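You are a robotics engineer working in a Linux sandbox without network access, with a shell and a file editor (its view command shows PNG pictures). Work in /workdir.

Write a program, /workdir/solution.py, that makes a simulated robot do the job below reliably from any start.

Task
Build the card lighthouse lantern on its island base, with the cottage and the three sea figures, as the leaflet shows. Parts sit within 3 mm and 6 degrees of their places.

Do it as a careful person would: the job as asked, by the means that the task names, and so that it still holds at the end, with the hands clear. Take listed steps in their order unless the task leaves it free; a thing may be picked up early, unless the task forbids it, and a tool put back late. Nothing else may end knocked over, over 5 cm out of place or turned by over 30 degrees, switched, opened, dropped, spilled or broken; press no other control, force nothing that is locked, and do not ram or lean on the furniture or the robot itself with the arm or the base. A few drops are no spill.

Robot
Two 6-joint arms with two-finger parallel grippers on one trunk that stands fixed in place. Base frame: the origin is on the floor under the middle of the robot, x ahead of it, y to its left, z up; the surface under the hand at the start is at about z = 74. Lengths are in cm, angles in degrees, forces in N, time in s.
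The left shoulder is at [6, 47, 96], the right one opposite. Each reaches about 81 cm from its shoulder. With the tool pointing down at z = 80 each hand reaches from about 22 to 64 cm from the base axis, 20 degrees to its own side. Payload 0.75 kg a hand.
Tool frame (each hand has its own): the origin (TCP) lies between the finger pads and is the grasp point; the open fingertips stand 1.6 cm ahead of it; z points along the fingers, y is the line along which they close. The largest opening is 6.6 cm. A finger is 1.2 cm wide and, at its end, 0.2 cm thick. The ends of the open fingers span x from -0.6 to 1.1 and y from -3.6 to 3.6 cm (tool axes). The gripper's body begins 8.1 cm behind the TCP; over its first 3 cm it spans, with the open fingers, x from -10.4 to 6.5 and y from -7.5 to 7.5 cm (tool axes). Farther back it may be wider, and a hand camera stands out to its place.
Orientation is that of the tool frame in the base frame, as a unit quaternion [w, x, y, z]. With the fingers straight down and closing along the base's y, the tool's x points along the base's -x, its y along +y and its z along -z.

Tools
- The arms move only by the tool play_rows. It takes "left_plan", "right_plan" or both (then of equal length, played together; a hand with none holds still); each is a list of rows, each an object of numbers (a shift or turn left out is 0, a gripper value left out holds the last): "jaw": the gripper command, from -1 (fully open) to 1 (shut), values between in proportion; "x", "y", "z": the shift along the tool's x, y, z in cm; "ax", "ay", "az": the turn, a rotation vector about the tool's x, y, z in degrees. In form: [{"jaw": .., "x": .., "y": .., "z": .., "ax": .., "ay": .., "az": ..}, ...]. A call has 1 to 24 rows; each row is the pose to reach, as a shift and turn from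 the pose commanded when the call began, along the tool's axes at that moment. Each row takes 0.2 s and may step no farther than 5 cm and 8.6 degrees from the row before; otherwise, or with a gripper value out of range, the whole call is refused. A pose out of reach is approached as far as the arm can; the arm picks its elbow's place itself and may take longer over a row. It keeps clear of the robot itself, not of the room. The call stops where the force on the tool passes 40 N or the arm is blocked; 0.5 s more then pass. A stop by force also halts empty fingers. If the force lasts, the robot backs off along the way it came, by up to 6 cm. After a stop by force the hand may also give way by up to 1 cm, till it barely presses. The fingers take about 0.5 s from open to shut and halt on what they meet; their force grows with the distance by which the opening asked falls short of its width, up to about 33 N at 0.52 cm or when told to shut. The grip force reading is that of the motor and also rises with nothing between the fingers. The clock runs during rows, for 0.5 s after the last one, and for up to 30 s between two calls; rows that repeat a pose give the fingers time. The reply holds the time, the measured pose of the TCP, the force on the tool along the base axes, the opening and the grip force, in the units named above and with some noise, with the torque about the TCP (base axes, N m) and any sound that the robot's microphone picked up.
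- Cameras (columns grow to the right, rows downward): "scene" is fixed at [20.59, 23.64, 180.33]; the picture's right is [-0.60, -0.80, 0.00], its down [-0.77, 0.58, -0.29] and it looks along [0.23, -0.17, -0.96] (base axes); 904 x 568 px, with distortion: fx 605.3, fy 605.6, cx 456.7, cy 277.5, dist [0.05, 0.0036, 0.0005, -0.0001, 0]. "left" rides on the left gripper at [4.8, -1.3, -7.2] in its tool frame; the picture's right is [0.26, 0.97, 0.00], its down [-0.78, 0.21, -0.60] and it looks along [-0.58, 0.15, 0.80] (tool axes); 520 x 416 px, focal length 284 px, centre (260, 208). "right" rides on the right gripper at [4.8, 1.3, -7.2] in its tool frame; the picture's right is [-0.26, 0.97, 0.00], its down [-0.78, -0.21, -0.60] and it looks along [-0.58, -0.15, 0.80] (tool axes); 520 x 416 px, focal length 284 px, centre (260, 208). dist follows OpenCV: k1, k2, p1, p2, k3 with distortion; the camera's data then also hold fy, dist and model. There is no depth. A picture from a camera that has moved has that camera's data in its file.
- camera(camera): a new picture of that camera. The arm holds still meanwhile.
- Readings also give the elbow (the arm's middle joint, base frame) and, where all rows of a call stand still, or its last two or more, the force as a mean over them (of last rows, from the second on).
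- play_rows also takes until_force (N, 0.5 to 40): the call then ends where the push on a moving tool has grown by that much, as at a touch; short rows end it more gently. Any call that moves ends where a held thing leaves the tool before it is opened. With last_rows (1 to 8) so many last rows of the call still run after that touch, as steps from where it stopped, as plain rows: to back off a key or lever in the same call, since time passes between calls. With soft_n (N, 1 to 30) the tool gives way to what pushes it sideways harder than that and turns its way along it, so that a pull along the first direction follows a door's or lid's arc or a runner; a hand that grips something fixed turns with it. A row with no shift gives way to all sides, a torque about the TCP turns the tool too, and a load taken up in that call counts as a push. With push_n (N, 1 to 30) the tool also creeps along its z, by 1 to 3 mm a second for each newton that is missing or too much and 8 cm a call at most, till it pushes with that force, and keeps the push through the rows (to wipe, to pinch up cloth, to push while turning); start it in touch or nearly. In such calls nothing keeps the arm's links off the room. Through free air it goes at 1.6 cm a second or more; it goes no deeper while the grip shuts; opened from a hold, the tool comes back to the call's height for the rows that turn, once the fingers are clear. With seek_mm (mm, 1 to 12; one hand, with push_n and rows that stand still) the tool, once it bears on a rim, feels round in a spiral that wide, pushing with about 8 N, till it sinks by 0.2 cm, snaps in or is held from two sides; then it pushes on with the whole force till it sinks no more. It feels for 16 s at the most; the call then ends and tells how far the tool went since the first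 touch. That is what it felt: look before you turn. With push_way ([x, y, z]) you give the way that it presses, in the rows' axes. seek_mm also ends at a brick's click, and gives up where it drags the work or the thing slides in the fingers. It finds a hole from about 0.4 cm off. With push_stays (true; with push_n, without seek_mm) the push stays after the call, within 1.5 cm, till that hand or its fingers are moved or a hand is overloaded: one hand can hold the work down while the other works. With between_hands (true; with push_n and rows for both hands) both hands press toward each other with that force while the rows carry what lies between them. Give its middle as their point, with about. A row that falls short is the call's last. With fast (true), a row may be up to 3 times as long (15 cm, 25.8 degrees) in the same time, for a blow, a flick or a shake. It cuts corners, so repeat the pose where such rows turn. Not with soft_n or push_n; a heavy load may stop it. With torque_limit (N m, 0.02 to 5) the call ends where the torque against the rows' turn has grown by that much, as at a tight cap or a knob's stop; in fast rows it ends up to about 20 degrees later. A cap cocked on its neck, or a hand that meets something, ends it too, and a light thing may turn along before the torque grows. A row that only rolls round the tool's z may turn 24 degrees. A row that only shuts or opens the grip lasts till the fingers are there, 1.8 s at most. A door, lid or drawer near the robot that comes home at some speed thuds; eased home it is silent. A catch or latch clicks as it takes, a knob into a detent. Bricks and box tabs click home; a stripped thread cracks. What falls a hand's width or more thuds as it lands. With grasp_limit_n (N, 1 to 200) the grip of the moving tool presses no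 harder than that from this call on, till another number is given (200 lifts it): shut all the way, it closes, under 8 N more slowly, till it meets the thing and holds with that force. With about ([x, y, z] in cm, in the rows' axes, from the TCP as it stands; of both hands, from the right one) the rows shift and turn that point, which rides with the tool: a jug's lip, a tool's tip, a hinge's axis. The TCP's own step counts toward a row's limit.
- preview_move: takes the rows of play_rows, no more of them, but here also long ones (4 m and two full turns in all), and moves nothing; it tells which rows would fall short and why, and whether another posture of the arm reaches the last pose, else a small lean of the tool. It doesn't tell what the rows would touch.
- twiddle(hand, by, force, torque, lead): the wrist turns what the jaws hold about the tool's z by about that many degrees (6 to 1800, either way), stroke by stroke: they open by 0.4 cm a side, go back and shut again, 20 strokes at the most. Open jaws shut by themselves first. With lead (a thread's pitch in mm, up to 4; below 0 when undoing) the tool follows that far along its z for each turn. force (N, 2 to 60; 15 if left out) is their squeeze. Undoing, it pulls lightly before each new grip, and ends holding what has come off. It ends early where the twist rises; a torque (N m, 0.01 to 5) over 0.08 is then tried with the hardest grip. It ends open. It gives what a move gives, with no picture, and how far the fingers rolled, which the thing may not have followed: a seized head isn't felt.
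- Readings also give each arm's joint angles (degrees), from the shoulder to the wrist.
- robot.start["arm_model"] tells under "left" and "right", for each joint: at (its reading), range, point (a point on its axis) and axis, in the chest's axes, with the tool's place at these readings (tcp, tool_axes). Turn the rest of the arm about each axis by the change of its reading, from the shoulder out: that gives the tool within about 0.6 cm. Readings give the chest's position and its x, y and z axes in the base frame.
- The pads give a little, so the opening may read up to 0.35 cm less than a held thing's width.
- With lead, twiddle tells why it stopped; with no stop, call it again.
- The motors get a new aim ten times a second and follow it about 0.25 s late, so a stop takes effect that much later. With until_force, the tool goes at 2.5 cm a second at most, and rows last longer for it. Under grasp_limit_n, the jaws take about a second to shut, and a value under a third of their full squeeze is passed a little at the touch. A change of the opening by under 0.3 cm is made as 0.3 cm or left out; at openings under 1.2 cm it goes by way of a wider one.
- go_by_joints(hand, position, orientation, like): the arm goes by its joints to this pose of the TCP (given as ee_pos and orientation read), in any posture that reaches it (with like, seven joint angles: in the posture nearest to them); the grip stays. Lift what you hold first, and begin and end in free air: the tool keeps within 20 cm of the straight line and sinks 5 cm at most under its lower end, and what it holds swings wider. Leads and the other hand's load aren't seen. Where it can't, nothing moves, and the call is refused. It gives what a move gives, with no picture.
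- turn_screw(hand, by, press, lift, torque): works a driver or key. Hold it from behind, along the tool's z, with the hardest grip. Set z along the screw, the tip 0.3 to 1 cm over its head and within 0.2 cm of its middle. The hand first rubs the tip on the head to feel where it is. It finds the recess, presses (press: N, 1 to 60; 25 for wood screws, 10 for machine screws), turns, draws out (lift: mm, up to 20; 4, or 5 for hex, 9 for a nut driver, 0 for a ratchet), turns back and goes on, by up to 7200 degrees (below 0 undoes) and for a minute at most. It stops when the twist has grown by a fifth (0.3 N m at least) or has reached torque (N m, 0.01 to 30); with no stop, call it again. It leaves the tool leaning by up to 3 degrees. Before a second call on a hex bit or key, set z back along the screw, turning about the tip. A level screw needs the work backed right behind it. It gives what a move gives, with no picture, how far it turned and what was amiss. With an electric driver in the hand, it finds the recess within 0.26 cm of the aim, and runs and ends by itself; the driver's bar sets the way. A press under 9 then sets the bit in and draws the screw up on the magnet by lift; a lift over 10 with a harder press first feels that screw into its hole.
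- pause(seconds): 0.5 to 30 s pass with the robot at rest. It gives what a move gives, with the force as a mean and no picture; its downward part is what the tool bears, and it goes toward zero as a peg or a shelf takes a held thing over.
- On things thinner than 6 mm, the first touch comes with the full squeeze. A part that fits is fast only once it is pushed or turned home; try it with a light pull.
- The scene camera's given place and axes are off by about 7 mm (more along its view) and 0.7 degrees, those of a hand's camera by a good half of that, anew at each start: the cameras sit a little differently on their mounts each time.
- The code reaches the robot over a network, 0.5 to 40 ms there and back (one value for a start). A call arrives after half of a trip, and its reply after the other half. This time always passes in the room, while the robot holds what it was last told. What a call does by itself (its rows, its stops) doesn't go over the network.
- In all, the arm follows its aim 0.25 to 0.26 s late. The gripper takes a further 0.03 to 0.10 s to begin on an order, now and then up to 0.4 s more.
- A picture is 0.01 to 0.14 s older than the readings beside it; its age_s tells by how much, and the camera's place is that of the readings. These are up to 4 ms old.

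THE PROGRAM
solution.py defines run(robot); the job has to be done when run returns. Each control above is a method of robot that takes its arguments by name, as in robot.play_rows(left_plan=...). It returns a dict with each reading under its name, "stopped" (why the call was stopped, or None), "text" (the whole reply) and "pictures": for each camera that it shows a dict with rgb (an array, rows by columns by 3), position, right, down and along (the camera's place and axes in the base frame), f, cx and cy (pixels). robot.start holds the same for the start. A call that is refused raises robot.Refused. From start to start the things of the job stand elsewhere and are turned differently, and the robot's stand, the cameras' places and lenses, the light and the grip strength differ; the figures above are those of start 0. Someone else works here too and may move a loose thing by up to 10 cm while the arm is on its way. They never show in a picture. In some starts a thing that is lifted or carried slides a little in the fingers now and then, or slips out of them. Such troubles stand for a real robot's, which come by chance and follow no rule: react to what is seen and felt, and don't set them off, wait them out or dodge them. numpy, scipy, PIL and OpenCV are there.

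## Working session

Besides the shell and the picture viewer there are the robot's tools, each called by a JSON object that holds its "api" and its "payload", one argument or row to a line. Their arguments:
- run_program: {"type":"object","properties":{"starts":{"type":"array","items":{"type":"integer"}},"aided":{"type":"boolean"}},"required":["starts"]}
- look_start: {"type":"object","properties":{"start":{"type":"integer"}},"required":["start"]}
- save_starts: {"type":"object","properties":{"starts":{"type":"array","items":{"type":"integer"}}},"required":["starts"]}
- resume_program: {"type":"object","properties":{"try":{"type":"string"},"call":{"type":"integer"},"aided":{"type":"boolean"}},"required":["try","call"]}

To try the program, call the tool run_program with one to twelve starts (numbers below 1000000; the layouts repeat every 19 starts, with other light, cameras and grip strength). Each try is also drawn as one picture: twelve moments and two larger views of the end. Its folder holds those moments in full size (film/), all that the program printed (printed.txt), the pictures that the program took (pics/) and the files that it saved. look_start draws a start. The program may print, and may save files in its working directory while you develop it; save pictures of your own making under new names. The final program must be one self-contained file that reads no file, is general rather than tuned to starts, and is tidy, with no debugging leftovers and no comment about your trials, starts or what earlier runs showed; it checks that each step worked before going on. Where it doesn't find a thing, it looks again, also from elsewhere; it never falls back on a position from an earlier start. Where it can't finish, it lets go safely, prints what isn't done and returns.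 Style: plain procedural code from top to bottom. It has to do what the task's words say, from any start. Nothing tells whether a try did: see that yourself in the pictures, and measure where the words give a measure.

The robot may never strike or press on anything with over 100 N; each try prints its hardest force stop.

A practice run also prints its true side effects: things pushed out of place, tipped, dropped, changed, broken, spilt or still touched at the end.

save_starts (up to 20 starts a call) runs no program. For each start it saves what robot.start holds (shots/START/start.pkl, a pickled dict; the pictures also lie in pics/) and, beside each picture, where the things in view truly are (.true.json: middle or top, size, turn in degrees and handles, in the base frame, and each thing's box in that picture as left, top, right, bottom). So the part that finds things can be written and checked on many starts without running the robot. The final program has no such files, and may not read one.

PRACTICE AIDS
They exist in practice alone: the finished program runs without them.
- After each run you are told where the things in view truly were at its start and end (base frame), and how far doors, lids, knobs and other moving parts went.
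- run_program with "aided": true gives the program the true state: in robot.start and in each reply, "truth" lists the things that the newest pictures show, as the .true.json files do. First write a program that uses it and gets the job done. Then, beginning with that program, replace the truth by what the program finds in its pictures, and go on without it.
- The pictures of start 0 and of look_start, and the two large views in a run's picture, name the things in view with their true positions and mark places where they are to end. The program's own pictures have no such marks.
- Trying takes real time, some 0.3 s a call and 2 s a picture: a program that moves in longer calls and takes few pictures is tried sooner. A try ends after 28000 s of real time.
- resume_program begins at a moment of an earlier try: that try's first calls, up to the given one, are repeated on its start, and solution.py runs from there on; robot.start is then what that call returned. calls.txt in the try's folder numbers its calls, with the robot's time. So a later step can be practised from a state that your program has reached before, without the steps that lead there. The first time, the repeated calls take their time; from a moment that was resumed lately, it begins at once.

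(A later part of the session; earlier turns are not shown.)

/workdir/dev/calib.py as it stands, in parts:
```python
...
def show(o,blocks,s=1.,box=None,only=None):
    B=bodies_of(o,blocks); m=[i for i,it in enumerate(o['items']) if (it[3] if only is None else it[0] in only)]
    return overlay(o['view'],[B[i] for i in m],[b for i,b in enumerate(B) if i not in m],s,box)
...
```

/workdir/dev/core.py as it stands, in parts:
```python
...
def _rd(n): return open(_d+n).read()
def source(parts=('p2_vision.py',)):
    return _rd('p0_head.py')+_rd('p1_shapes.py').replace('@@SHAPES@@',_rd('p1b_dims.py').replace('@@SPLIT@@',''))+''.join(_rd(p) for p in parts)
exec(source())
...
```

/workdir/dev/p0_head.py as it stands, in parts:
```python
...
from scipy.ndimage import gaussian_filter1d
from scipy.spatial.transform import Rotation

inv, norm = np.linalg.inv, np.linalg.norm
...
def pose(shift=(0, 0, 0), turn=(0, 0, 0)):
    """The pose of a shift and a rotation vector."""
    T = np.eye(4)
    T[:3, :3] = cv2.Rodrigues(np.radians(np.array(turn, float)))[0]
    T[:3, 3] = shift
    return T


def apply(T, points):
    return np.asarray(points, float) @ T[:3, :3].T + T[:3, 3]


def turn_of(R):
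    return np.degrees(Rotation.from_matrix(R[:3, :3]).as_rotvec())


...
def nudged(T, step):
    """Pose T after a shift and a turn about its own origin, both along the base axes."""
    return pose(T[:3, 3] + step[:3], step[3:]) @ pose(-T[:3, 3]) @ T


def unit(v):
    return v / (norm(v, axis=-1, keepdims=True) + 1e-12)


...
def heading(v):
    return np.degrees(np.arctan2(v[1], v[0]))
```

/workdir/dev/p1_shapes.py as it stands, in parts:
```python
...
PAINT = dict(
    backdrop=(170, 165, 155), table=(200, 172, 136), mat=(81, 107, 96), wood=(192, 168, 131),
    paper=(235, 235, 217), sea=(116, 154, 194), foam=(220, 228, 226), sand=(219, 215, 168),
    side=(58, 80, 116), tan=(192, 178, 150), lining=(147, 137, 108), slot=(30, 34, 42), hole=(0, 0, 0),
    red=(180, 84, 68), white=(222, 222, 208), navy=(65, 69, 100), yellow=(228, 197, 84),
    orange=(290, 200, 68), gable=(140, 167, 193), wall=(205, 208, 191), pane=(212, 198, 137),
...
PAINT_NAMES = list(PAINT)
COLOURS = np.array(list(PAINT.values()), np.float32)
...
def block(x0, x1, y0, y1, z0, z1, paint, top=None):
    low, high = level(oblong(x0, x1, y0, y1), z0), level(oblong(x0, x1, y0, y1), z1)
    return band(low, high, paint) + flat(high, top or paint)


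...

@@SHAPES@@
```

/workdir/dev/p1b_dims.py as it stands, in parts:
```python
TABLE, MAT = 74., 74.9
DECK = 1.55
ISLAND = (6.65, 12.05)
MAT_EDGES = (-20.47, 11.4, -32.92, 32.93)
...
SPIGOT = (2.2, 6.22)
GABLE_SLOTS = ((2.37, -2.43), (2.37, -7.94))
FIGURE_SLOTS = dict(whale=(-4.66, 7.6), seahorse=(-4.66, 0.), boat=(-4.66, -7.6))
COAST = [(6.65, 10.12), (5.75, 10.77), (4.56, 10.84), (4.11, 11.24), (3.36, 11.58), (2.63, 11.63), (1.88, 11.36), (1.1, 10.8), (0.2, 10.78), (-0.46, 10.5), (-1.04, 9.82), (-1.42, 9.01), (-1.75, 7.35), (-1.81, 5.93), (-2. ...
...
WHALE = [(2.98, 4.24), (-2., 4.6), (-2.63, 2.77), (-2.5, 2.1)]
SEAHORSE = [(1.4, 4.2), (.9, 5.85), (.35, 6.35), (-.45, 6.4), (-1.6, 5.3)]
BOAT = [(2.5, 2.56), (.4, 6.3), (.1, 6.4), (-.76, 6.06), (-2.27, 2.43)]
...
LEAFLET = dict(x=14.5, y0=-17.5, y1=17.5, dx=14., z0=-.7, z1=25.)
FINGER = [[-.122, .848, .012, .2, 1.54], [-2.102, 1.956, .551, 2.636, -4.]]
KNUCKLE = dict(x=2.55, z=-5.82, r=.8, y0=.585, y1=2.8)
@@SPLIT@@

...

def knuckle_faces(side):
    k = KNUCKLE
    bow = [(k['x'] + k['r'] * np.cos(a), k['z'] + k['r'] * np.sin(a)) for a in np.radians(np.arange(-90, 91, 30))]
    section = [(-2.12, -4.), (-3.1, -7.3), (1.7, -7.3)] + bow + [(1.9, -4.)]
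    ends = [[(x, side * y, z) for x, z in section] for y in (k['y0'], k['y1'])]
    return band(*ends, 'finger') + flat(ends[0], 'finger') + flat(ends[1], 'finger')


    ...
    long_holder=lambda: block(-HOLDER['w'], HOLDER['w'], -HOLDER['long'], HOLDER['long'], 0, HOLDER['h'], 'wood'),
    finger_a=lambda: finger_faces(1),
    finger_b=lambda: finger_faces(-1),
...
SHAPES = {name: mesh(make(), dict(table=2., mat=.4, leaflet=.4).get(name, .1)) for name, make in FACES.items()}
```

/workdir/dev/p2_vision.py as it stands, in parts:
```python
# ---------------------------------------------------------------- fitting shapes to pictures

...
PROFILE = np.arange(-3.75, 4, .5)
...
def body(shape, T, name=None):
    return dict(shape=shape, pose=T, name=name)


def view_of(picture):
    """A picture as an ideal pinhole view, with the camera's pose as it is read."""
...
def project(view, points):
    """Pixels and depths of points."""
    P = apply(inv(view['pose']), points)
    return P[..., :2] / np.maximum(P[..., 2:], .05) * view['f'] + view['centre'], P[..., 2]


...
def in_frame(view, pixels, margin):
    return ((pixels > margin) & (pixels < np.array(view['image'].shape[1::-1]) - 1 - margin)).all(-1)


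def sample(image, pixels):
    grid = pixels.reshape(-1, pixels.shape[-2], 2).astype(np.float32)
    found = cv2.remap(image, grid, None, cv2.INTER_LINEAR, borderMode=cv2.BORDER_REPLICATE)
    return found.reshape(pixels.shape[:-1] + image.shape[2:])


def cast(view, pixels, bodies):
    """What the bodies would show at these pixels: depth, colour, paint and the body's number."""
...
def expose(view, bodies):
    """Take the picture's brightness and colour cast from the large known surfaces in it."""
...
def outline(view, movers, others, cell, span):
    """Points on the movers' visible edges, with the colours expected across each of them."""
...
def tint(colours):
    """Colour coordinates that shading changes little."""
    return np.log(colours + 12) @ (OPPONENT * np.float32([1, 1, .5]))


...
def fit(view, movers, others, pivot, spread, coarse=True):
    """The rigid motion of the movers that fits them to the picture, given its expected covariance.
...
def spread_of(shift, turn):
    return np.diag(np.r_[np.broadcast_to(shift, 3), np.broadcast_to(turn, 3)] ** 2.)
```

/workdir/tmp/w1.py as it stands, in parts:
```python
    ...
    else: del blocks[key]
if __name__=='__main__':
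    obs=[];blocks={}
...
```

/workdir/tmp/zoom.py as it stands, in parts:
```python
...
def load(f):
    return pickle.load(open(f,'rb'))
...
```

View /workdir/tmp/a.png

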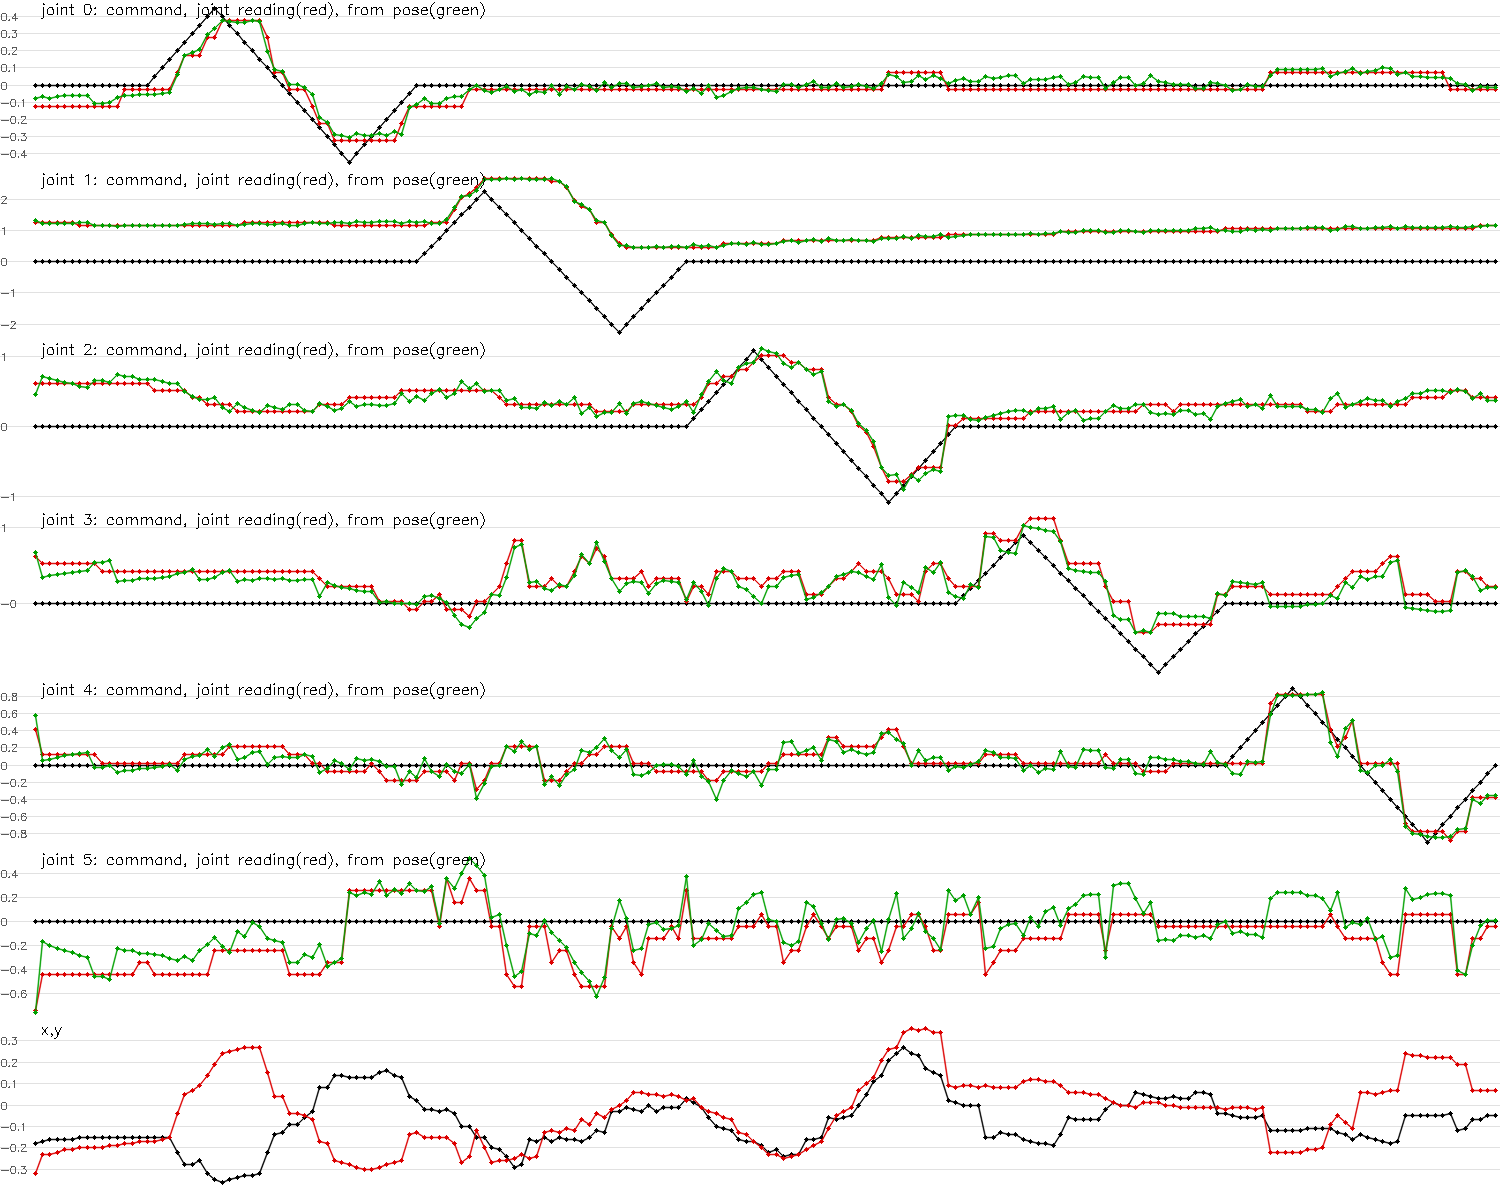

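```bash
cd /workdir; export OMP_NUM_THREADS=1 OPENBLAS_NUM_THREADS=1
python - <<'E'
import re
s=open('/workdir/dev/p1b_dims.py').read()
def sub(name,text):
    global s
    s,n=re.subn(r'(?m)^'+name+r' = .*\n( +.*\n)*',text+'\n' if text else '',s); assert n==1,name
sub('DECK','DECK = 1.56'); sub('GABLE_SLOTS','GABLE_SLOTS = ((2.38, -2.44), (2.38, -7.96))')
sub('FIGURE_SLOTS','FIGURE_SLOTS = dict(whale=(-4.615, 7.615), seahorse=(-4.615, 0.), boat=(-4.615, -7.615))')
sub('DRUM','DRUM = dict(h=2.585, top=3.2, taper=.184, wall=.415, bevel=.15, drop=.14, rim=.36, s0=2.6, h0=.6)')
sub('ROOF','ROOF = dict(half=3.26, rise=2.55, tx=.09, tz=.13, ridge=2.82, chimney=.705, length=4.14, top=4.98)')
sub('GALLERY','GALLERY = dict(socket=1.65, foot=2.05, r=2.83, z1=.73, deck=.92, ring=1.665, ring2=1.52, well=1.275, zr=1.51, zr1=1.37, floor=.92, ri=2.586, ro=2.84, z2=1.8, top=1.97)')
sub('GLAZING','GLAZING = dict(inner=1.69, lower=1.69, low=.74, high=3.2, r=1.995, top=3.95)')
sub('GABLE','GABLE = [(1.22, 0), (1.3, .1), (1.3, 1), (2.79, 1), (2.79, 5), (2.2, 5.46), (2.14, 5.35), (2.14, 2.97), (1.86, 2.97),\n         (1.85, 5.4), (1.55, 5.96), (0, 7.17)]')
sub('WALL','WALL = [(2.52, 0), (2.62, .4), (2.62, 2), (2.89, 2), (2.89, .4), (3., 0), (3.61, 0), (3.61, 4)]')
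sub('WHALE','WHALE = [(3.02, 4.22), (-1.97, 4.6), (-2.61, 2.78), (-2.52, 2.07)]')
sub('SEAHORSE','SEAHORSE = [(1.34, 4.17), (.86, 5.85), (.36, 6.3), (-.4, 6.34), (-1.59, 5.26)]')
sub('BOAT','BOAT = [(2.58, 2.57), (.35, 6.24), (.1, 6.34), (-.75, 6.07), (-2.28, 2.48)]')
s=s.replace("KNUCKLE = ","""PALM = [(-2.2, 2.2, -7.6, 7.6, -10., -7.3), (-3.4, 3.4, -7.6, 7.6, -10.6, -9.6), (-10.4, -3., -2.3, 2.3, -13.8, -8.6),
        (2., 6.5, -2.5, 2.5, -9.4, -7.), (-3.6, 3., -3., 3., -23., -10.)]
KNUCKLE = """)
s=s.replace("    finger_a=lambda","    palm=lambda: [face for box in PALM for face in block(*box, 'finger')],\n    finger_a=lambda")
open('/workdir/dev/p1b_dims.py','w').write(s)
E
cat > dev/p3_arm.py <<'E'
# ---------------------------------------------------------------- the arms

LINKS = ((0, 0, 0), (0, 0, 0), (5.95, 0, 30), (0, 0, 30), (0, 0, 0), (0, 0, 0))
AXES = (Z, Y, Y, Z, Y, Z)
WRIST = 19.98
LOWEST = np.array([-120, -60, 27, -150, 12, -170])
HIGHEST = np.array([120, 68, 165, 150, 122, 170])
SAG = np.array([0, -1.42, -.5, 0, 0, 0])
FRICTION = np.array([.14, 1.22, .36, .12, .12, .12])
WIDEST = 6.6

hands, things, world = {}, {}, {}


def give_up(reason):
    raise RuntimeError(reason)


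def other(hand):
    return hands['left' if hand['side'] == 'right' else 'right']


def chain(hand, q):
    """The tool's pose at these joint angles, and how it moves with each of them."""
    T, joints = pose(hand['shoulder']), []
    for link, axis, turn in zip(LINKS, AXES, q):
        T = T @ pose(link, turn * axis)
        joints.append((T[:3, :3] @ axis, T[:3, 3]))
    T = T @ pose(WRIST * Z)
    axes, points = np.array(joints).swapaxes(0, 1)
    return T, np.c_[np.radians(np.cross(axes, T[:3, 3] - points)), axes].T


def posture(hand, T):
    """The joint angles, elbow up, for a pose of the tool."""
    wrist = T[:3, 3] - WRIST * T[:3, 2] - hand['shoulder']
    span, upper, fore = norm(wrist), norm(LINKS[2]), norm(LINKS[3])
    first, second = (np.degrees(np.arccos(min(1, (a * a + span * span - b * b) / (2 * a * span))))
                     for a, b in ((upper, fore), (fore, upper)))
    slope = heading((wrist[2], norm(wrist[:2])))
    lift = slope - first - heading(LINKS[2][::-2])
    R = (pose(turn=heading(wrist) * Z) @ pose(turn=(slope + second) * Y))[:3, :3].T @ T[:3, :3]
    return np.array([heading(wrist), lift, slope + second - lift, heading(R[:, 2]),
                     heading((R[2, 2], norm(R[:2, 2]))), heading((-R[2, 0], R[2, 1]))])


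def strain(q):
    """How awkward a posture is; infinite where it can't be taken."""
    room = np.minimum(q - LOWEST, HIGHEST - q)
    if room.min() < 0:
        return np.inf
    return (np.maximum(1 - room / [30, 12, 25, 60, 25, 25], 0) ** 2).sum() + (q[3] / 150) ** 2


def misreading(hand, q):
    """How the tool's true pose departs from its reading with each of the arm's unknown errors."""
    T, J = chain(hand, q)
    return np.c_[J, np.r_[T[:3, :3], np.zeros((3, 3))], np.eye(6, 3), np.eye(6)]


def true_tool(hand, q):
    return nudged(chain(hand, q)[0], misreading(hand, q) @ hand['error'])


def posture_for(hand, T):
    """The joint readings at which the tool truly has this pose."""
    q = posture(hand, T)
    for _ in range(2):
        q = posture(hand, nudged(T, -misreading(hand, q) @ hand['error']))
    return q


def refresh():
    """Bring the tools, and what they hold, in line with the readings and the errors known so far."""
    for hand in hands.values():
        hand['tool'] = true_tool(hand, hand['q'])
        if hand['load']:
            things[hand['load']]['pose'] = hand['tool'] @ hand['grip']


def take_readings(reply):
    for side, hand in hands.items():
        w, *vector = reply[side + '_orientation']
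        T = pose(reply[side + '_ee_pos'], np.degrees(Rotation.from_quat([*vector, w]).as_rotvec()))
        hand.update(q=posture(hand, T), read=T, opening=reply[side + '_opening'])
    refresh()


def play(hand, commands, **options):
    """Send joint commands as rows. Returns whether they all ran."""
    while len(commands):
        rows = []
        for command in commands[:24]:
            step = inv(hand['sent']) @ chain(hand, command)[0]
            rows.append(dict(zip(('x', 'y', 'z', 'ax', 'ay', 'az', 'jaw'),
                                 map(float, (*step[:3, 3], *turn_of(step), hand['jaw'])))))
        reply = world['robot'].play_rows(**{hand['side'] + '_plan': rows}, **options)
        take_readings(reply)
        hand['command'], commands = commands[len(rows) - 1], commands[24:]
        if reply['stopped']:
            note('STOPPED', hand['side'], reply['stopped'])  #DBG
            hand['command'] = hand['q'].copy()
        hand['sent'] = chain(hand, hand['command'])[0]
        if reply['stopped']:
            return False
    return True


def between(hand, start, end, shift, turn):
    """Postures on the way from one to another, at most so far apart."""
    J = [chain(hand, start + (end - start) * share)[1] @ (end - start) for share in (0, .5, 1)]
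    count = int(max(max(norm(j[:3]) / shift, norm(j[3:]) / turn) for j in J)) + 1
    return list(np.linspace(start, end, count + 1)[1:])


def drive(hand, path, pace=3.5):
    """Go through postures. Each joint's command leads it by the friction that it has to overcome."""
    commands, before, way = [hand['command']], hand['q'], np.zeros(6)
    for q in path:
        for point in between(hand, before, q, pace, 2 * pace):
            way = np.where(abs(q - before) > .05, np.sign(q - before), way)
            commands += between(hand, commands[-1], point + hand['sag'] + way * FRICTION, 4.5, 7.8)
        before = q
    start = hand['q']
    if not play(hand, commands[1:]):
        return False
    slid = abs(hand['q'] - (path[-2] if len(path) > 1 else start)) > .8
    hand['sag'] += slid * np.clip(hand['command'] - hand['q'] - way * FRICTION - hand['sag'], -1, 1) * .6
    return True


def set_jaws(hand, opening, force=200):
    hand['jaw'] = float(np.clip(1 - 2 * opening / WIDEST, -1, 1))
    play(hand, [hand['command']] * (7 if opening == 0 else 3), grasp_limit_n=force)


E
cat > dev/p4_belief.py <<'E'
# ---------------------------------------------------------------- what is where

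CARDS = ('gable', 'wall', 'whale', 'seahorse', 'boat')
ROUND = ('drum1', 'drum2', 'drum3', 'drum4', 'drum5', 'gallery', 'light', 'glazing', 'dome')
STEPS = ('gable a', 'gable b', 'wall a', 'wall b', 'roof') + ROUND + CARDS[2:]
ARM_DOUBT = np.repeat([1.3, .15, .3, .07, .25], [6, 3, 3, 3, 3])
ROWS = {name: slice(36 + 6 * k, 42 + 6 * k) for k, name in enumerate(('island',) + STEPS)}
ROWS.update(left=slice(0, 18), right=slice(18, 36))


def kind_of(name):
    return name.split()[0]


def middle(name):
    return apply(things[name]['pose'], things[name]['shape']['centre'])


def believe(name, T, shift, turn):
    """Start afresh with a thing at this pose, uncertain by so much along its own axes."""
    things.setdefault(name, dict(shape=SHAPES[kind_of(name)], name=name))['pose'] = T
    world['spread'][ROWS[name]] = world['spread'][:, ROWS[name]] = 0
    doubt(name, shift, turn)


def doubt(name, shift, turn):
    world['spread'][ROWS[name], ROWS[name]] += spread_of(shift, turn)


def ground(points):
    """The height of the table, the mat, the island or the leaning leaflet at these points."""
    if 'island' not in things:
        return np.full(np.shape(points)[:-1], MAT)
    x, y, _ = np.moveaxis(apply(inv(things['island']['pose']), points), -1, 0)
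    height = np.where((MAT_EDGES[0] < x) & (x < MAT_EDGES[1]) & (MAT_EDGES[2] < y) & (y < MAT_EDGES[3]), MAT, TABLE)
    height = height + DECK * ((abs(x) < ISLAND[0]) & (abs(y) < ISLAND[1]))
    slope = np.clip((x - LEAFLET['x']) / LEAFLET['dx'], 0, 1) * (LEAFLET['z1'] - LEAFLET['z0'])
    return height + slope * ((LEAFLET['y0'] < y) & (y < LEAFLET['y1']))


def gripper(T, opening):
    return [body(SHAPES[part + side], T @ pose(sign * opening / 2 * Y))
            for part in ('finger_', 'knuckle_') for side, sign in (('_a'[1], 1), ('b', -1))]


def furniture():
    bodies = [body(SHAPES['table'], pose())]
    if 'island' in things:
        T = things['island']['pose']
        bodies += [body(SHAPES['mat'], T, 'island'), body(SHAPES['leaflet'], T)]
        bodies += [body(SHAPES[kind], T @ place) for kind, place in world['holders']]
    return bodies


def scenery(hand):
    """All that this hand's camera may show."""
    far = other(hand)
    return (list(things.values()) + furniture() + gripper(hand['tool'], hand['opening'])
            + gripper(far['tool'], far['opening']) + [body(SHAPES['palm'], far['tool'])])


def find_mount(hand, view):
    """Correct the camera's place on the hand by the outline of the fingers."""
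    grey = dict(view, image=np.repeat(view['image'].max(-1, keepdims=True), 3, -1), pose=hand['mount'])
    fingers = gripper(pose(), hand['opening'])
    found = fit(grey, fingers[:2], fingers[2:], hand['mount'][:3, 3], hand['mount_spread'])
    if found['share'] > .6:
        hand['mount'] = inv(found['motion']) @ hand['mount']
        hand['mount_spread'] = found['spread'] + spread_of(.01, .02)
    note('mount', hand['side'], found['share'], found['step'])  #DBG


def snap(hand):
    """Take a picture. The arm's errors change with its posture, so they are less sure than at the last one."""
    view = view_of(world['robot'].camera(camera=hand['side'])['pictures'][hand['side']])
    hand['q'] = posture(hand, view['pose'] @ inv(hand['given_mount']))
    if hand['opening'] > 6.4 and hand['mount_spread'][0, 0] > .02 ** 2:
        find_mount(hand, view)
    for arm in hands.values():
        kept = np.r_[np.ones(12), np.full(6, np.exp(-norm(arm['q'] - arm['seen_at']) / 60))]
        rows = ROWS[arm['side']]
        arm['error'] *= kept
        arm['seen_at'] = arm['q']
        world['spread'][rows] *= kept[:, None]
        world['spread'][:, rows] *= kept
        world['spread'][rows, rows] += np.diag((1 - kept ** 2) * ARM_DOUBT ** 2 + np.repeat([0, .012, .04], [12, 3, 3]) ** 2)
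    refresh()
    view.update(pose=hand['tool'] @ hand['mount'], hand=hand)
    expose(view, scenery(hand))
    keep(view)  #DBG
    return view


def about(origin, pivot):
    """Turns a small motion about an origin into the same motion about a pivot."""
    H = np.eye(6)
    H[:3, 3:] = np.radians(np.cross(np.eye(3), pivot - origin)).T
    return H


def influence(name, hand, pivot):
    """How each unknown moves a thing, about the pivot, against the camera of a hand."""
    H = np.zeros((6, len(world['spread'])))
    T = things[name]['pose']
    H[:, ROWS[name]] = about(T[:3, 3], pivot) @ np.kron(np.eye(2), T[:3, :3])
    for arm in hands.values():
        share = (arm['load'] == name) - (arm is hand)
        H[:, ROWS[arm['side']]] = share * about(arm['tool'][:3, 3], pivot) @ misreading(arm, arm['q'])
    return H


def correct(change):
    for hand in hands.values():
        hand['error'] += change[ROWS[hand['side']]]
        if hand['load']:
            hand['grip'] = hand['grip'] @ pose(*np.split(change[ROWS[hand['load']]], 2))
    for name, thing in things.items():
        thing['pose'] = thing['pose'] @ pose(*np.split(change[ROWS[name]], 2))
    refresh()


def sight(view, name, enough=.5):
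    """Fit a thing to the picture and learn from it, by a Kalman filter, about the thing and the arms.

    Returns whether it is there, or None if the picture can't show it.
    """
    hand, pivot = view['hand'], middle(name)
    bodies = scenery(hand)
    movers, others = [b for b in bodies if b['name'] == name], [b for b in bodies if b['name'] != name]
    if len(outline(view, movers, others, 4, PROFILE[::5])[0]) < 14:
        return None
    H = influence(name, hand, pivot)
    expected = H @ world['spread'] @ H.T
    spread = 2.5 * expected + spread_of(.04, .2)
    ray = pivot - view['pose'][:3, 3]
    blur = np.sqrt(np.trace(spread[:3, :3]) + np.trace(spread[3:, 3:]) * np.radians(things[name]['shape']['radius'] / 2) ** 2)
    found = fit(view, movers, others, pivot, spread, blur * view['f'] / norm(ray) > 4)
    note('  sight', hand['side'], name, found['share'], found['count'], found['step'], 'sd', np.sqrt(np.diag(expected)))  #DBG
    if found['share'] < enough or found['count'] < 12:
        return False
    information = inv(found['spread'])
    pull, information = information @ found['step'], information - inv(spread)
    bias = spread_of(.012, .08 if name == 'island' else .3)
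    bias[:3, :3] += np.outer(ray, ray) * (.001 if name == 'island' else .004) ** 2
    gain = world['spread'] @ H.T @ inv(np.eye(6) + information @ (bias + expected))
    world['spread'] -= gain @ information @ H @ world['spread']
    world['spread'] = (world['spread'] + world['spread'].T) / 2
    correct(gain @ pull)
    view['pose'] = hand['tool'] @ hand['mount']
    return True


def look(hand, *names):
    view = snap(hand)
    sight(view, 'island')
    return view, [sight(view, name) for name in names]


# ---------------------------------------------------------------- searching

MARKS = dict(sea=('island',), red=('drum1', 'drum3', 'drum5', 'dome'), white=('drum2', 'drum4'),
             navy=('gallery', 'glazing', 'roof'), yellow=('light',), gable=('gable',), brick=('wall', 'boat'),
             whale=('whale',), amber=('seahorse',))
PLAIN = ('table', 'mat', 'tan', 'finger', 'sand')


def patches(view, paint):
    """Places on the bench, the boldest first, where a paint shows that no known thing accounts for."""
    grid = np.stack(np.meshgrid(np.arange(20, 86, .25), np.arange(-58, 62, .25), [MAT + 1.8]), -1)[:, :, 0]
    pixels, depth = project(view, grid)
    near = in_frame(view, pixels, 2) & (depth > 3) & (norm(grid - view['pose'][:3, 3], axis=-1) < 52)
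    seen = tint(sample(cv2.GaussianBlur(view['image'], (0, 0), .8), pixels)[near] / view['gain'])
    miss = norm(seen[:, None] - tint(COLOURS[[PAINT_NAMES.index(p) for p in (paint,) + PLAIN]] * .8), axis=-1)
    near[near] = (miss.argmin(1) == 0) & (miss[:, 0] < .12 + .25 * norm(tint(np.float32(PAINT[paint]))[:2]))
    around = np.array([[0, 0], [3, 0], [-3, 0], [0, 3], [0, -3]])
    shown = cast(view, pixels[near][:, None] + around, scenery(view['hand']))[2]
    near[near] = np.isin(shown, [PAINT_NAMES.index(p) for p in ('table', 'mat', 'wood')]).all(1)
    density = cv2.GaussianBlur(near.astype(np.float32), (0, 0), 16 if paint == 'sea' else 4.5)
    places = []
    while density.max() > .1 and len(places) < 6:
        places.append(grid.reshape(-1, 3)[density.argmax()])
        density[norm(grid - places[-1], axis=-1) < (12 if paint == 'sea' else 4)] = 0
    return places


def attitudes(kind, tumbled):
    """The ways in which a kind of thing may rest: its turn, and how unsure that is."""
    if kind == 'island':
        return [(pose(turn=yaw * Z), (.7, .7, 12)) for yaw in (0, 30, -30)]
    if kind in CARDS:
        return [(pose(turn=turn_of(things['island']['pose'])), (1, 1.5, 5))]
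    if kind == 'roof':
        return [(pose(turn=yaw * Z), (4, 4, 12)) for yaw in range(0, 180, 30)]
    if not tumbled:
        return [(pose(), (9, 9, .5))]
    return [(pose(turn=yaw * Z) @ pose(turn=tilt * Y), (12, 12, 16))
            for tilt, count in ((28, 4), (90, 8), (180, 1)) for yaw in np.arange(count) * 360 / count]


def identify(view, kinds, place, tumbled):
    """The kind of thing, and the pose, that account best for a patch of paint."""
    bodies, best = scenery(view['hand']), (0, None, None)
    for kind in kinds:
        shape = SHAPES[kind]
        for T, turn in attitudes(kind, tumbled):
            floor = MAT if kind == 'island' else ground(place)
            height = shape['centre'][2] * T[2, 2] - apply(T, shape['points'])[:, 2].min()
            ray = place - view['pose'][:3, 3]
            pivot = place + ray * (floor + height - place[2]) / ray[2]
            T = pose(pivot - apply(T, shape['centre'])) @ T
            reach = 3 if kind == 'island' else 1.1
            for spread in (spread_of((reach, reach, .3), turn), spread_of((.3, .3, .25), np.divide(turn, 2))):
                found = fit(view, [body(shape, T)], bodies, apply(T, shape['centre']), spread)
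                T = found['motion'] @ T
                if found['share'] < .25:
                    break
            score = found['share'] * found['count'] / (found['count'] + 10)
            best = max(best, (score, kind, T), key=lambda entry: entry[0])
    note('  identify', place, kinds, tumbled, *best[:2])  #DBG
    return best


def missing():
    return [name for name in ('island',) + STEPS if name not in things]


def discover(view, tumbled=False):
    """Search a picture for the things that are still missing."""
    for paint, kinds in MARKS.items():
        if not any(kind_of(name) in kinds for name in missing()) or (paint != 'sea' and 'island' in missing()):
            continue
        for place in patches(view, paint):
            if any(norm(middle(name) - place) < 2.5 for name in things):
                continue
            score, kind, T = identify(view, kinds, place, tumbled and kinds[0] in ROUND)
            names = [name for name in ('island',) + STEPS if kind_of(name) == kind]
            if score < .5:
                continue
            name = min(names, key=lambda n: things[n]['score'] if n in things else 0)
            if name in things and things[name]['score'] > score - .05:
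                continue
            if name == 'island':
                believe(name, pose((*T[:2, 3], MAT), heading(T[:, 0]) * Z), (.7, .7, .01), (.03, .03, 2))
            else:
                believe(name, T, *(((.3, .3, .05), (.5, 1, 2)) if kind in CARDS else (.35, 4)))
            things[name]['score'] = score
            sight(view, name)
            if name == 'island':
                expose(view, scenery(view['hand']))
                break


E
sed -i "s/('_a'\[1\], 1)/('a', 1)/" dev/p4_belief.py
cat > dev/p5_plan.py <<'E'
# ---------------------------------------------------------------- planning

def hull(points, margin):
    """A convex piece as the planes of its faces, moved out by a margin, and points along its edges."""
    shell = ConvexHull(points)
    ends = np.array(points)[shell.simplices]
    rims = np.linspace(ends, np.roll(ends, 1, 1), 4, endpoint=False).reshape(-1, 3)
    return np.unique(shell.equations.round(4), axis=0) - [0, 0, 0, margin], np.unique(rims.round(3), axis=0), margin


def box_corners(x0, x1, y0, y1, z0, z1):
    return [(x, y, z) for x in (x0, x1) for y in (y0, y1) for z in (z0, z1)]


PALM_PIECES = [hull(box_corners(*box), .5) for box in PALM]
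FINGER_PIECES = [(sign, hull(np.unique(SHAPES[part + side]['tris'].reshape(-1, 3), axis=0), margin))
                 for part, margin in (('finger_', .05), ('knuckle_', .3)) for side, sign in (('a', 1), ('b', -1))]
SPARSE = {kind: shape['points'][np.unique(np.round(shape['points'] / .35), axis=0, return_index=True)[1]]
          for kind, shape in SHAPES.items()}
BULK = {kind: hull(SPARSE[kind][::3] if kind in ROUND else SPARSE[kind], 0) for kind in ROUND + CARDS + ('roof',)}


def pieces_of(opening, load=None):
    """The gripper, and a load as (kind, grip), as convex pieces in the tool's frame."""
    placed = [(pose(), piece) for piece in PALM_PIECES]
    placed += [(pose(sign * opening / 2 * Y), piece) for sign, piece in FINGER_PIECES]
    if load:
        placed.append((load[1], BULK[load[0]]))
    planes = [piece[0] @ inv(T) for T, piece in placed]
    return dict(planes=np.vstack(planes).astype(np.float32), starts=np.cumsum([0] + [len(p) for p in planes[:-1]]),
                points=np.vstack([apply(T, piece[1]) for T, piece in placed]),
                margins=np.concatenate([np.full(len(piece[1]), piece[2]) for _, piece in placed]))


def pieces_now(hand):
    return pieces_of(hand['opening'], hand['load'] and (kind_of(hand['load']), hand['grip']))


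def clutter(poses):
    """Points on things at these poses and on the card holders."""
    points = [apply(T, SPARSE[kind_of(name)]) for name, T in poses.items() if name != 'island']
    points += [apply(things['island']['pose'] @ place, SPARSE[kind]) for kind, place in world['holders']]
    return np.vstack([np.zeros((0, 3))] + points)


def standing(*left_out):
    held = [hand['load'] for hand in hands.values()]
    return {name: thing['pose'] for name, thing in things.items() if name not in left_out and name not in held}


def arm_points(hand, q, pieces):
    """Points on a gripper, its load and the forearm."""
    T = true_tool(hand, q)
    elbow = apply(pose(hand['shoulder'], q[0] * Z) @ pose(turn=q[1] * Y), LINKS[2])
    forearm = np.linspace(elbow, T[:3, 3] - WRIST * T[:3, 2], 12)[:, None] + 3.5 * np.r_[np.eye(3), -np.eye(3)]
    return np.vstack([apply(T, pieces['points']), forearm.reshape(-1, 3)])


def clearance(T, pieces, points):
    """The free distance round the gripper at this pose, up to 3 cm."""
    own = apply(T, pieces['points'])
    room = min(3, (own[:, 2] - ground(own) - pieces['margins']).min())
    near = points[((points > own.min(0) - 3) & (points < own.max(0) + 3)).all(1)]
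    if room > 0 and len(near):
        outside = (pieces['planes'] @ inv(T)).astype(np.float32) @ np.c_[near, np.ones(len(near))].T.astype(np.float32)
        room = min(room, np.maximum.reduceat(outside, pieces['starts']).min())
    return room


def leaning(azimuth, lean):
    """The tool pointing down and leaning towards an azimuth, with its camera behind."""
    return pose(turn=azimuth * Z) @ pose(turn=(180 - lean) * Y)


def raised(T, height):
    return pose(height * Z) @ T


def route(hand, goal):
    """Postures that lead to the goal clear of all things and of the other hand, or None."""
    pieces, far = pieces_now(hand), other(hand)
    points, partner = clutter(standing()), arm_points(far, far['q'], pieces_now(far))

    def room(q):
        T = true_tool(hand, q)
        return min(clearance(T, pieces, points), clearance(T, pieces, partner) - 1.5)

    start = hand['q']
    ends = [(chain(hand, q)[0], min(room(q), 1.5) - .25) for q in (start, goal)]

    def free(a, b):
        for q in between(hand, a, b, 1.5, 5)[:-1] + [b]:
            T = chain(hand, q)[0]
            needed = min(1.3, *(spare + .15 * norm(T[:3, 3] - end[:3, 3]) for end, spare in ends))
            if room(q) < needed:
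                return False
        return True

    rng = np.random.default_rng(0)
    up, back = np.array([0, -1, .25, 0, .75, 0]), np.array([0, -1, 1.2, 0, -.2, 0])
    detours = [(0, 0), (4, 0), (0, 8), (9, 0), (6, 10), (16, 0), (0, 22), (14, 14), (25, 10)]
    for k in range(120):
        if k < len(detours):
            shift = detours[k][0] * up + detours[k][1] * back
            vias = [start + shift, goal + shift][:2 * bool(k)]
        else:
            vias = [q + rng.uniform(0, 20) * up + rng.uniform(0, 25) * back + rng.normal(0, 6, 6) for q in (start, goal)]
        path = [np.clip(q, LOWEST, HIGHEST) for q in vias] + [goal]
        if all(free(a, b) for a, b in zip([start] + path, path)):
            return path
    return None


def travel(hand, goal):
    """Move a hand through free air, if need be after the other one has made way."""
    for attempt in range(3):
        path = route(hand, goal)
        note('travel', hand['side'], goal, path and len(path))  #DBG
        if path and drive(hand, path):
            return
        if not path and attempt == 0:
            way = route(other(hand), other(hand)['rest'])
            if way:
                drive(other(hand), way)
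    give_up(f"the {hand['side']} hand finds no free way")


def park(hand):
    if norm(hand['q'] - hand['rest']) > 8:
        travel(hand, hand['rest'])


def vantages(hand, target, distances, leans, avoid=np.zeros((0, 3))):
    """Free poses from which the hand's camera has the target between its fingers, with their costs."""
    pieces, points = pieces_of(WIDEST), clutter(standing())
    ray = hand['mount'][:3, :3] @ unit(np.array([0, -.12, 1]))
    options = []
    for azimuth in range(-120, 121, 15):
        for lean in leans:
            for rank, distance in enumerate(distances):
                T = leaning(azimuth, lean)
                T[:3, 3] = target - apply(T, hand['mount'][:3, 3] + distance * ray)
                cost = strain(posture(hand, T)) + .3 * rank
                if cost < 2.5 and clearance(T, pieces, points) > 1.5 and clearance(T, pieces, avoid) > 2.5:
                    options.append((cost, T))
    return sorted(options, key=lambda option: option[0])


def inspect(hand, target, distance, lean=5, nth=0):
    """Take a picture of a place on the bench, or return None if this hand can't."""
    far = other(hand)
    options = vantages(hand, np.array(target), (distance, distance + 5), (lean, lean + 15),
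                       arm_points(far, far['q'], pieces_now(far)))
    if not options:
        return None
    travel(hand, posture_for(hand, options[min(nth, len(options) - 1)][1]))
    view = snap(hand)
    if 'island' in things:
        sight(view, 'island')
    return view


def survey():
    """Look over the bench, from ever new places, until the island and all parts are found."""
    rounds = [(32, 5, 0, ((52, 8), (36, 12), (38, 36), (62, 34))),
              (24, 0, 0, ((52, 18), (34, 6), (34, 28), (46, 42), (62, 6), (66, 28))),
              (26, 20, 3, ((48, 10), (32, 18), (40, 44), (62, 16), (64, 42)))]
    for number, (distance, lean, nth, spots) in enumerate(rounds):
        for hand in hands.values():
            park(other(hand))
            for x, y in spots:
                if not missing():
                    return
                view = inspect(hand, (x, y * np.sign(hand['shoulder'][1]), MAT), distance, lean, nth)
                if view:
                    discover(view)
                    if number:
                        discover(view, tumbled=True)


E
cat > dev/p9_run.py <<'E'
# ---------------------------------------------------------------- the job

def begin(robot):
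    for state in (hands, things, world):
        state.clear()
    unknowns = max(rows.stop for rows in ROWS.values())
    world.update(robot=robot, spread=np.zeros((unknowns, unknowns)), holders=[])
    for side in ('left', 'right'):
        shoulder = np.add(robot.start['arm_model'][side]['point'][1], robot.start['chest position'])
        hands[side] = dict(side=side, shoulder=shoulder, error=np.zeros(18), load=None, jaw=-1., sag=SAG.copy())
        world['spread'][ROWS[side], ROWS[side]] = np.diag(ARM_DOUBT ** 2)
    take_readings(robot.start)
    for side, hand in hands.items():
        view, outward = view_of(robot.start['pictures'][side]), np.sign(hand['shoulder'][1])
        mount = inv(hand['read']) @ view['pose']
        hand.update(mount=mount, given_mount=mount, mount_spread=spread_of(.35, .25), seen_at=hand['q'],
                    command=hand['q'].copy(), sent=hand['read'],
                    rest=posture(hand, pose((33, 33 * outward, 98)) @ leaning(-25 * outward, 10)))
        find_mount(hand, view)


E
cat > dev/hooks.py <<'E'


import pickle as _pk, time as _tm, os as _os
_D = dict(n=0, t0=_tm.time(), t=0, truth={}, calls=0, log=None)
_NAME={'widest tower drum':'drum1','wide tower drum':'drum2','medium tower drum':'drum3','narrow tower drum':'drum4','narrowest tower drum':'drum5','tower gallery':'gallery','battery tea light':'light','lantern glazing':'glazing','lantern dome':'dome','cottage roof':'roof','cottage gable':'gable','cottage wall':'wall','whale figure':'whale','seahorse figure':'seahorse','boat figure':'boat'}
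def _fmt(x):
    if isinstance(x, (float, np.floating)): return f'{x:.2f}'
    if isinstance(x, np.ndarray): return '[' + ' '.join(f'{v:.2f}' for v in x.ravel()) + ']'
    return str(x)
def note(*a):
    print(f"{_D['calls']}|{_D['t']:.0f}|{_tm.time()-_D['t0']:.0f}", *map(_fmt, a), file=_D['log'], flush=True)
def state():
    return dict(hands={s: {k: (v.copy() if isinstance(v, np.ndarray) else v) for k, v in h.items()} for s, h in hands.items()},
                things={n: {k: v for k, v in t.items() if k != 'shape'} for n, t in things.items()},
                world=_pk.loads(_pk.dumps({k: v for k, v in world.items() if k != 'robot'})))
def keep(view):
    _D['n'] += 1
    note('PIC', _D['n'], view['hand']['side'], view['gain'])
    _pk.dump(dict(state(), image=view['image'].astype('u1'), side=view['hand']['side'], f=view['f'], centre=view['centre'], gain=view['gain'], truth=_D['truth']), open(f"s{_D['n']:03d}.pk", 'wb'))
def truth(name):
    c = [t for t in _D['truth'] or [] if _NAME.get(t['name']) == kind_of(name)]
    if not c or name not in things: return None
    t = min(c, key=lambda t: norm(middle(name) - t['centre']))
    return t['centre'], t['yaw'], t['tilt']
class _Spy:
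    def __init__(self, robot): self.r = robot; self.start = robot.start; self.Refused = robot.Refused; _D['truth'] = robot.start.get('truth')
    def __getattr__(self, k):
        def call(**kw):
            r = getattr(self.r, k)(**kw); _D['calls'] += 1; _D['t'] = r.get('t', _D['t']); _D['truth'] = r.get('truth', _D['truth']); _D['last'] = r
            extra = [l for l in r['text'].split('\n') if any(w in l.lower() for w in ('sound', 'heard', 'short', 'left the', 'microphone'))]
            if extra: note('TEXT', extra)
            return r
        return call
_run = run
def run(robot):
    _D.update(log=open('log.txt', 'w'), t0=_tm.time(), n=0, calls=0)
    try:
        _run(_Spy(robot))
    finally:
        note('END'); _pk.dump(state(), open('end.pk', 'wb'))
E
cat > dev/build.py <<'E'
import sys,re,os
D=os.path.dirname(os.path.abspath(__file__))+'/'
def rd(n): return open(D+n).read()
def source(main='p9_main.py',final=False,hooks=True):
    s=rd('p0_head.py')+rd('p1_shapes.py').replace('@@SHAPES@@',rd('p1b_dims.py').replace('@@SPLIT@@','').lstrip('\n'))+'\n\n'
    for p in ('p2_vision.py','p3_arm.py','p4_belief.py','p5_plan.py','p6_grasp.py','p7_work.py','p9_run.py',main):
        if p and os.path.exists(D+p): s+=rd(p)
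    if final: return re.sub(r'(?m)^.*#DBG\n','',s).rstrip('\n')+'\n'
    return s+(rd('hooks.py') if hooks else '')
if __name__=='__main__':
    a=sys.argv[1:]; open('/workdir/solution.py','w').write(source(*( [a[0]] if a and a[0]!='final' else []),final='final' in a))
E
sed -i 's/^from scipy.spatial.transform import Rotation/from scipy.spatial import ConvexHull\nfrom scipy.spatial.transform import Rotation/' dev/p0_head.py
cat > dev/m_survey.py <<'E'
def run(robot):
    begin(robot)
    survey()
    print('missing', missing())
    for n in things: note('FOUND', n, middle(n), turn_of(things[n]['pose']), things[n]['score'], truth(n))
E
python dev/build.py m_survey.py; time python -c "import solution"
```

```text
real	0m1.133s
user	0m0.871s
sys	0m0.120s
```

{"api": "run_program", "payload": {
  "starts": [14],
  "aided": true
}}

```text
start 14: the program ran to its end; ended at 123 s after 62 calls; force stops 0; side effects: none; picture: runs/008_start14/film.png
truly, at the start (base frame, cm): widest tower drum middle [60.1, 16.2, 76.5], turned 164.0 degrees; wide tower drum middle [54.5, 39.8, 75.6], turned 10.0 degrees; medium tower drum middle [41.5, 37.1, 75.6], turned 4.0 degrees; narrow tower drum middle [40.5, 6.6, 76.5], turned 151.0 degrees; narrowest tower drum middle [71.8, 30.3, 75.6], turned 115.0 degrees; tower gallery middle [31.6, 37.3, 75.0], turned -112.0 degrees; battery tea light middle [53.0, 15.9, 76.4], turned -40.0 degrees; lantern glazing middle [52.8, 24.7, 76.9], turned 101.0 degrees; lantern dome middle [43.2, 19.7, 76.8], turned -100.0 degrees; cottage gable middle [60.5, -21.0, 78.5], turned -90.0 degrees; cottage gable middle [60.5, -30.5, 78.5], turned -90.0 degrees; cottage wall middle [53.0, -20.4, 76.9], turned -90.0 degrees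; cottage wall middle [53.0, -30.4, 76.9], turned -90.0 degrees; cottage roof middle [35.9, -10.5, 77.4], turned -120.0 degrees; whale figure middle [45.0, -21.1, 77.2], turned -90.0 degrees; seahorse figure middle [45.0, -30.5, 78.1], turned -90.0 degrees
truly, at the end (base frame, cm): widest tower drum middle [60.1, 16.2, 76.5], turned 164.0 degrees; wide tower drum middle [54.5, 39.8, 75.6], turned 10.0 degrees; medium tower drum middle [41.5, 37.1, 75.6], turned 4.0 degrees; narrow tower drum middle [40.5, 6.6, 76.5], turned 151.0 degrees; narrowest tower drum middle [71.8, 30.3, 75.6], turned 115.0 degrees; tower gallery middle [31.6, 37.3, 75.0], turned -112.0 degrees; battery tea light middle [53.0, 15.9, 76.4], turned -40.0 degrees; lantern glazing middle [52.8, 24.7, 76.9], turned 101.0 degrees; lantern dome middle [43.2, 19.7, 76.8], turned -100.0 degrees; cottage gable middle [60.5, -21.0, 78.5], turned -90.0 degrees; cottage gable middle [60.5, -30.5, 78.5], turned -90.0 degrees; cottage wall middle [53.0, -20.4, 76.9], turned -90.0 degrees; cottage wall middle [53.0, -30.4, 76.9], turned -90.0 degrees; cottage roof middle [35.9, -10.5, 77.4], turned -120.0 degrees; whale figure middle [45.0, -21.1, 77.2], turned -90.0 degrees; seahorse figure middle [45.0, -30.5, 78.1], turned -90.0 degrees
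solution.py:560: RuntimeWarning: divide by zero encountered in scalar divide
  cell = np.clip(movers[0]['shape']['radius'] * view['f'] / norm(pivot - view['pose'][:3, 3]) / 12, 2.5, 6)
missing []
```

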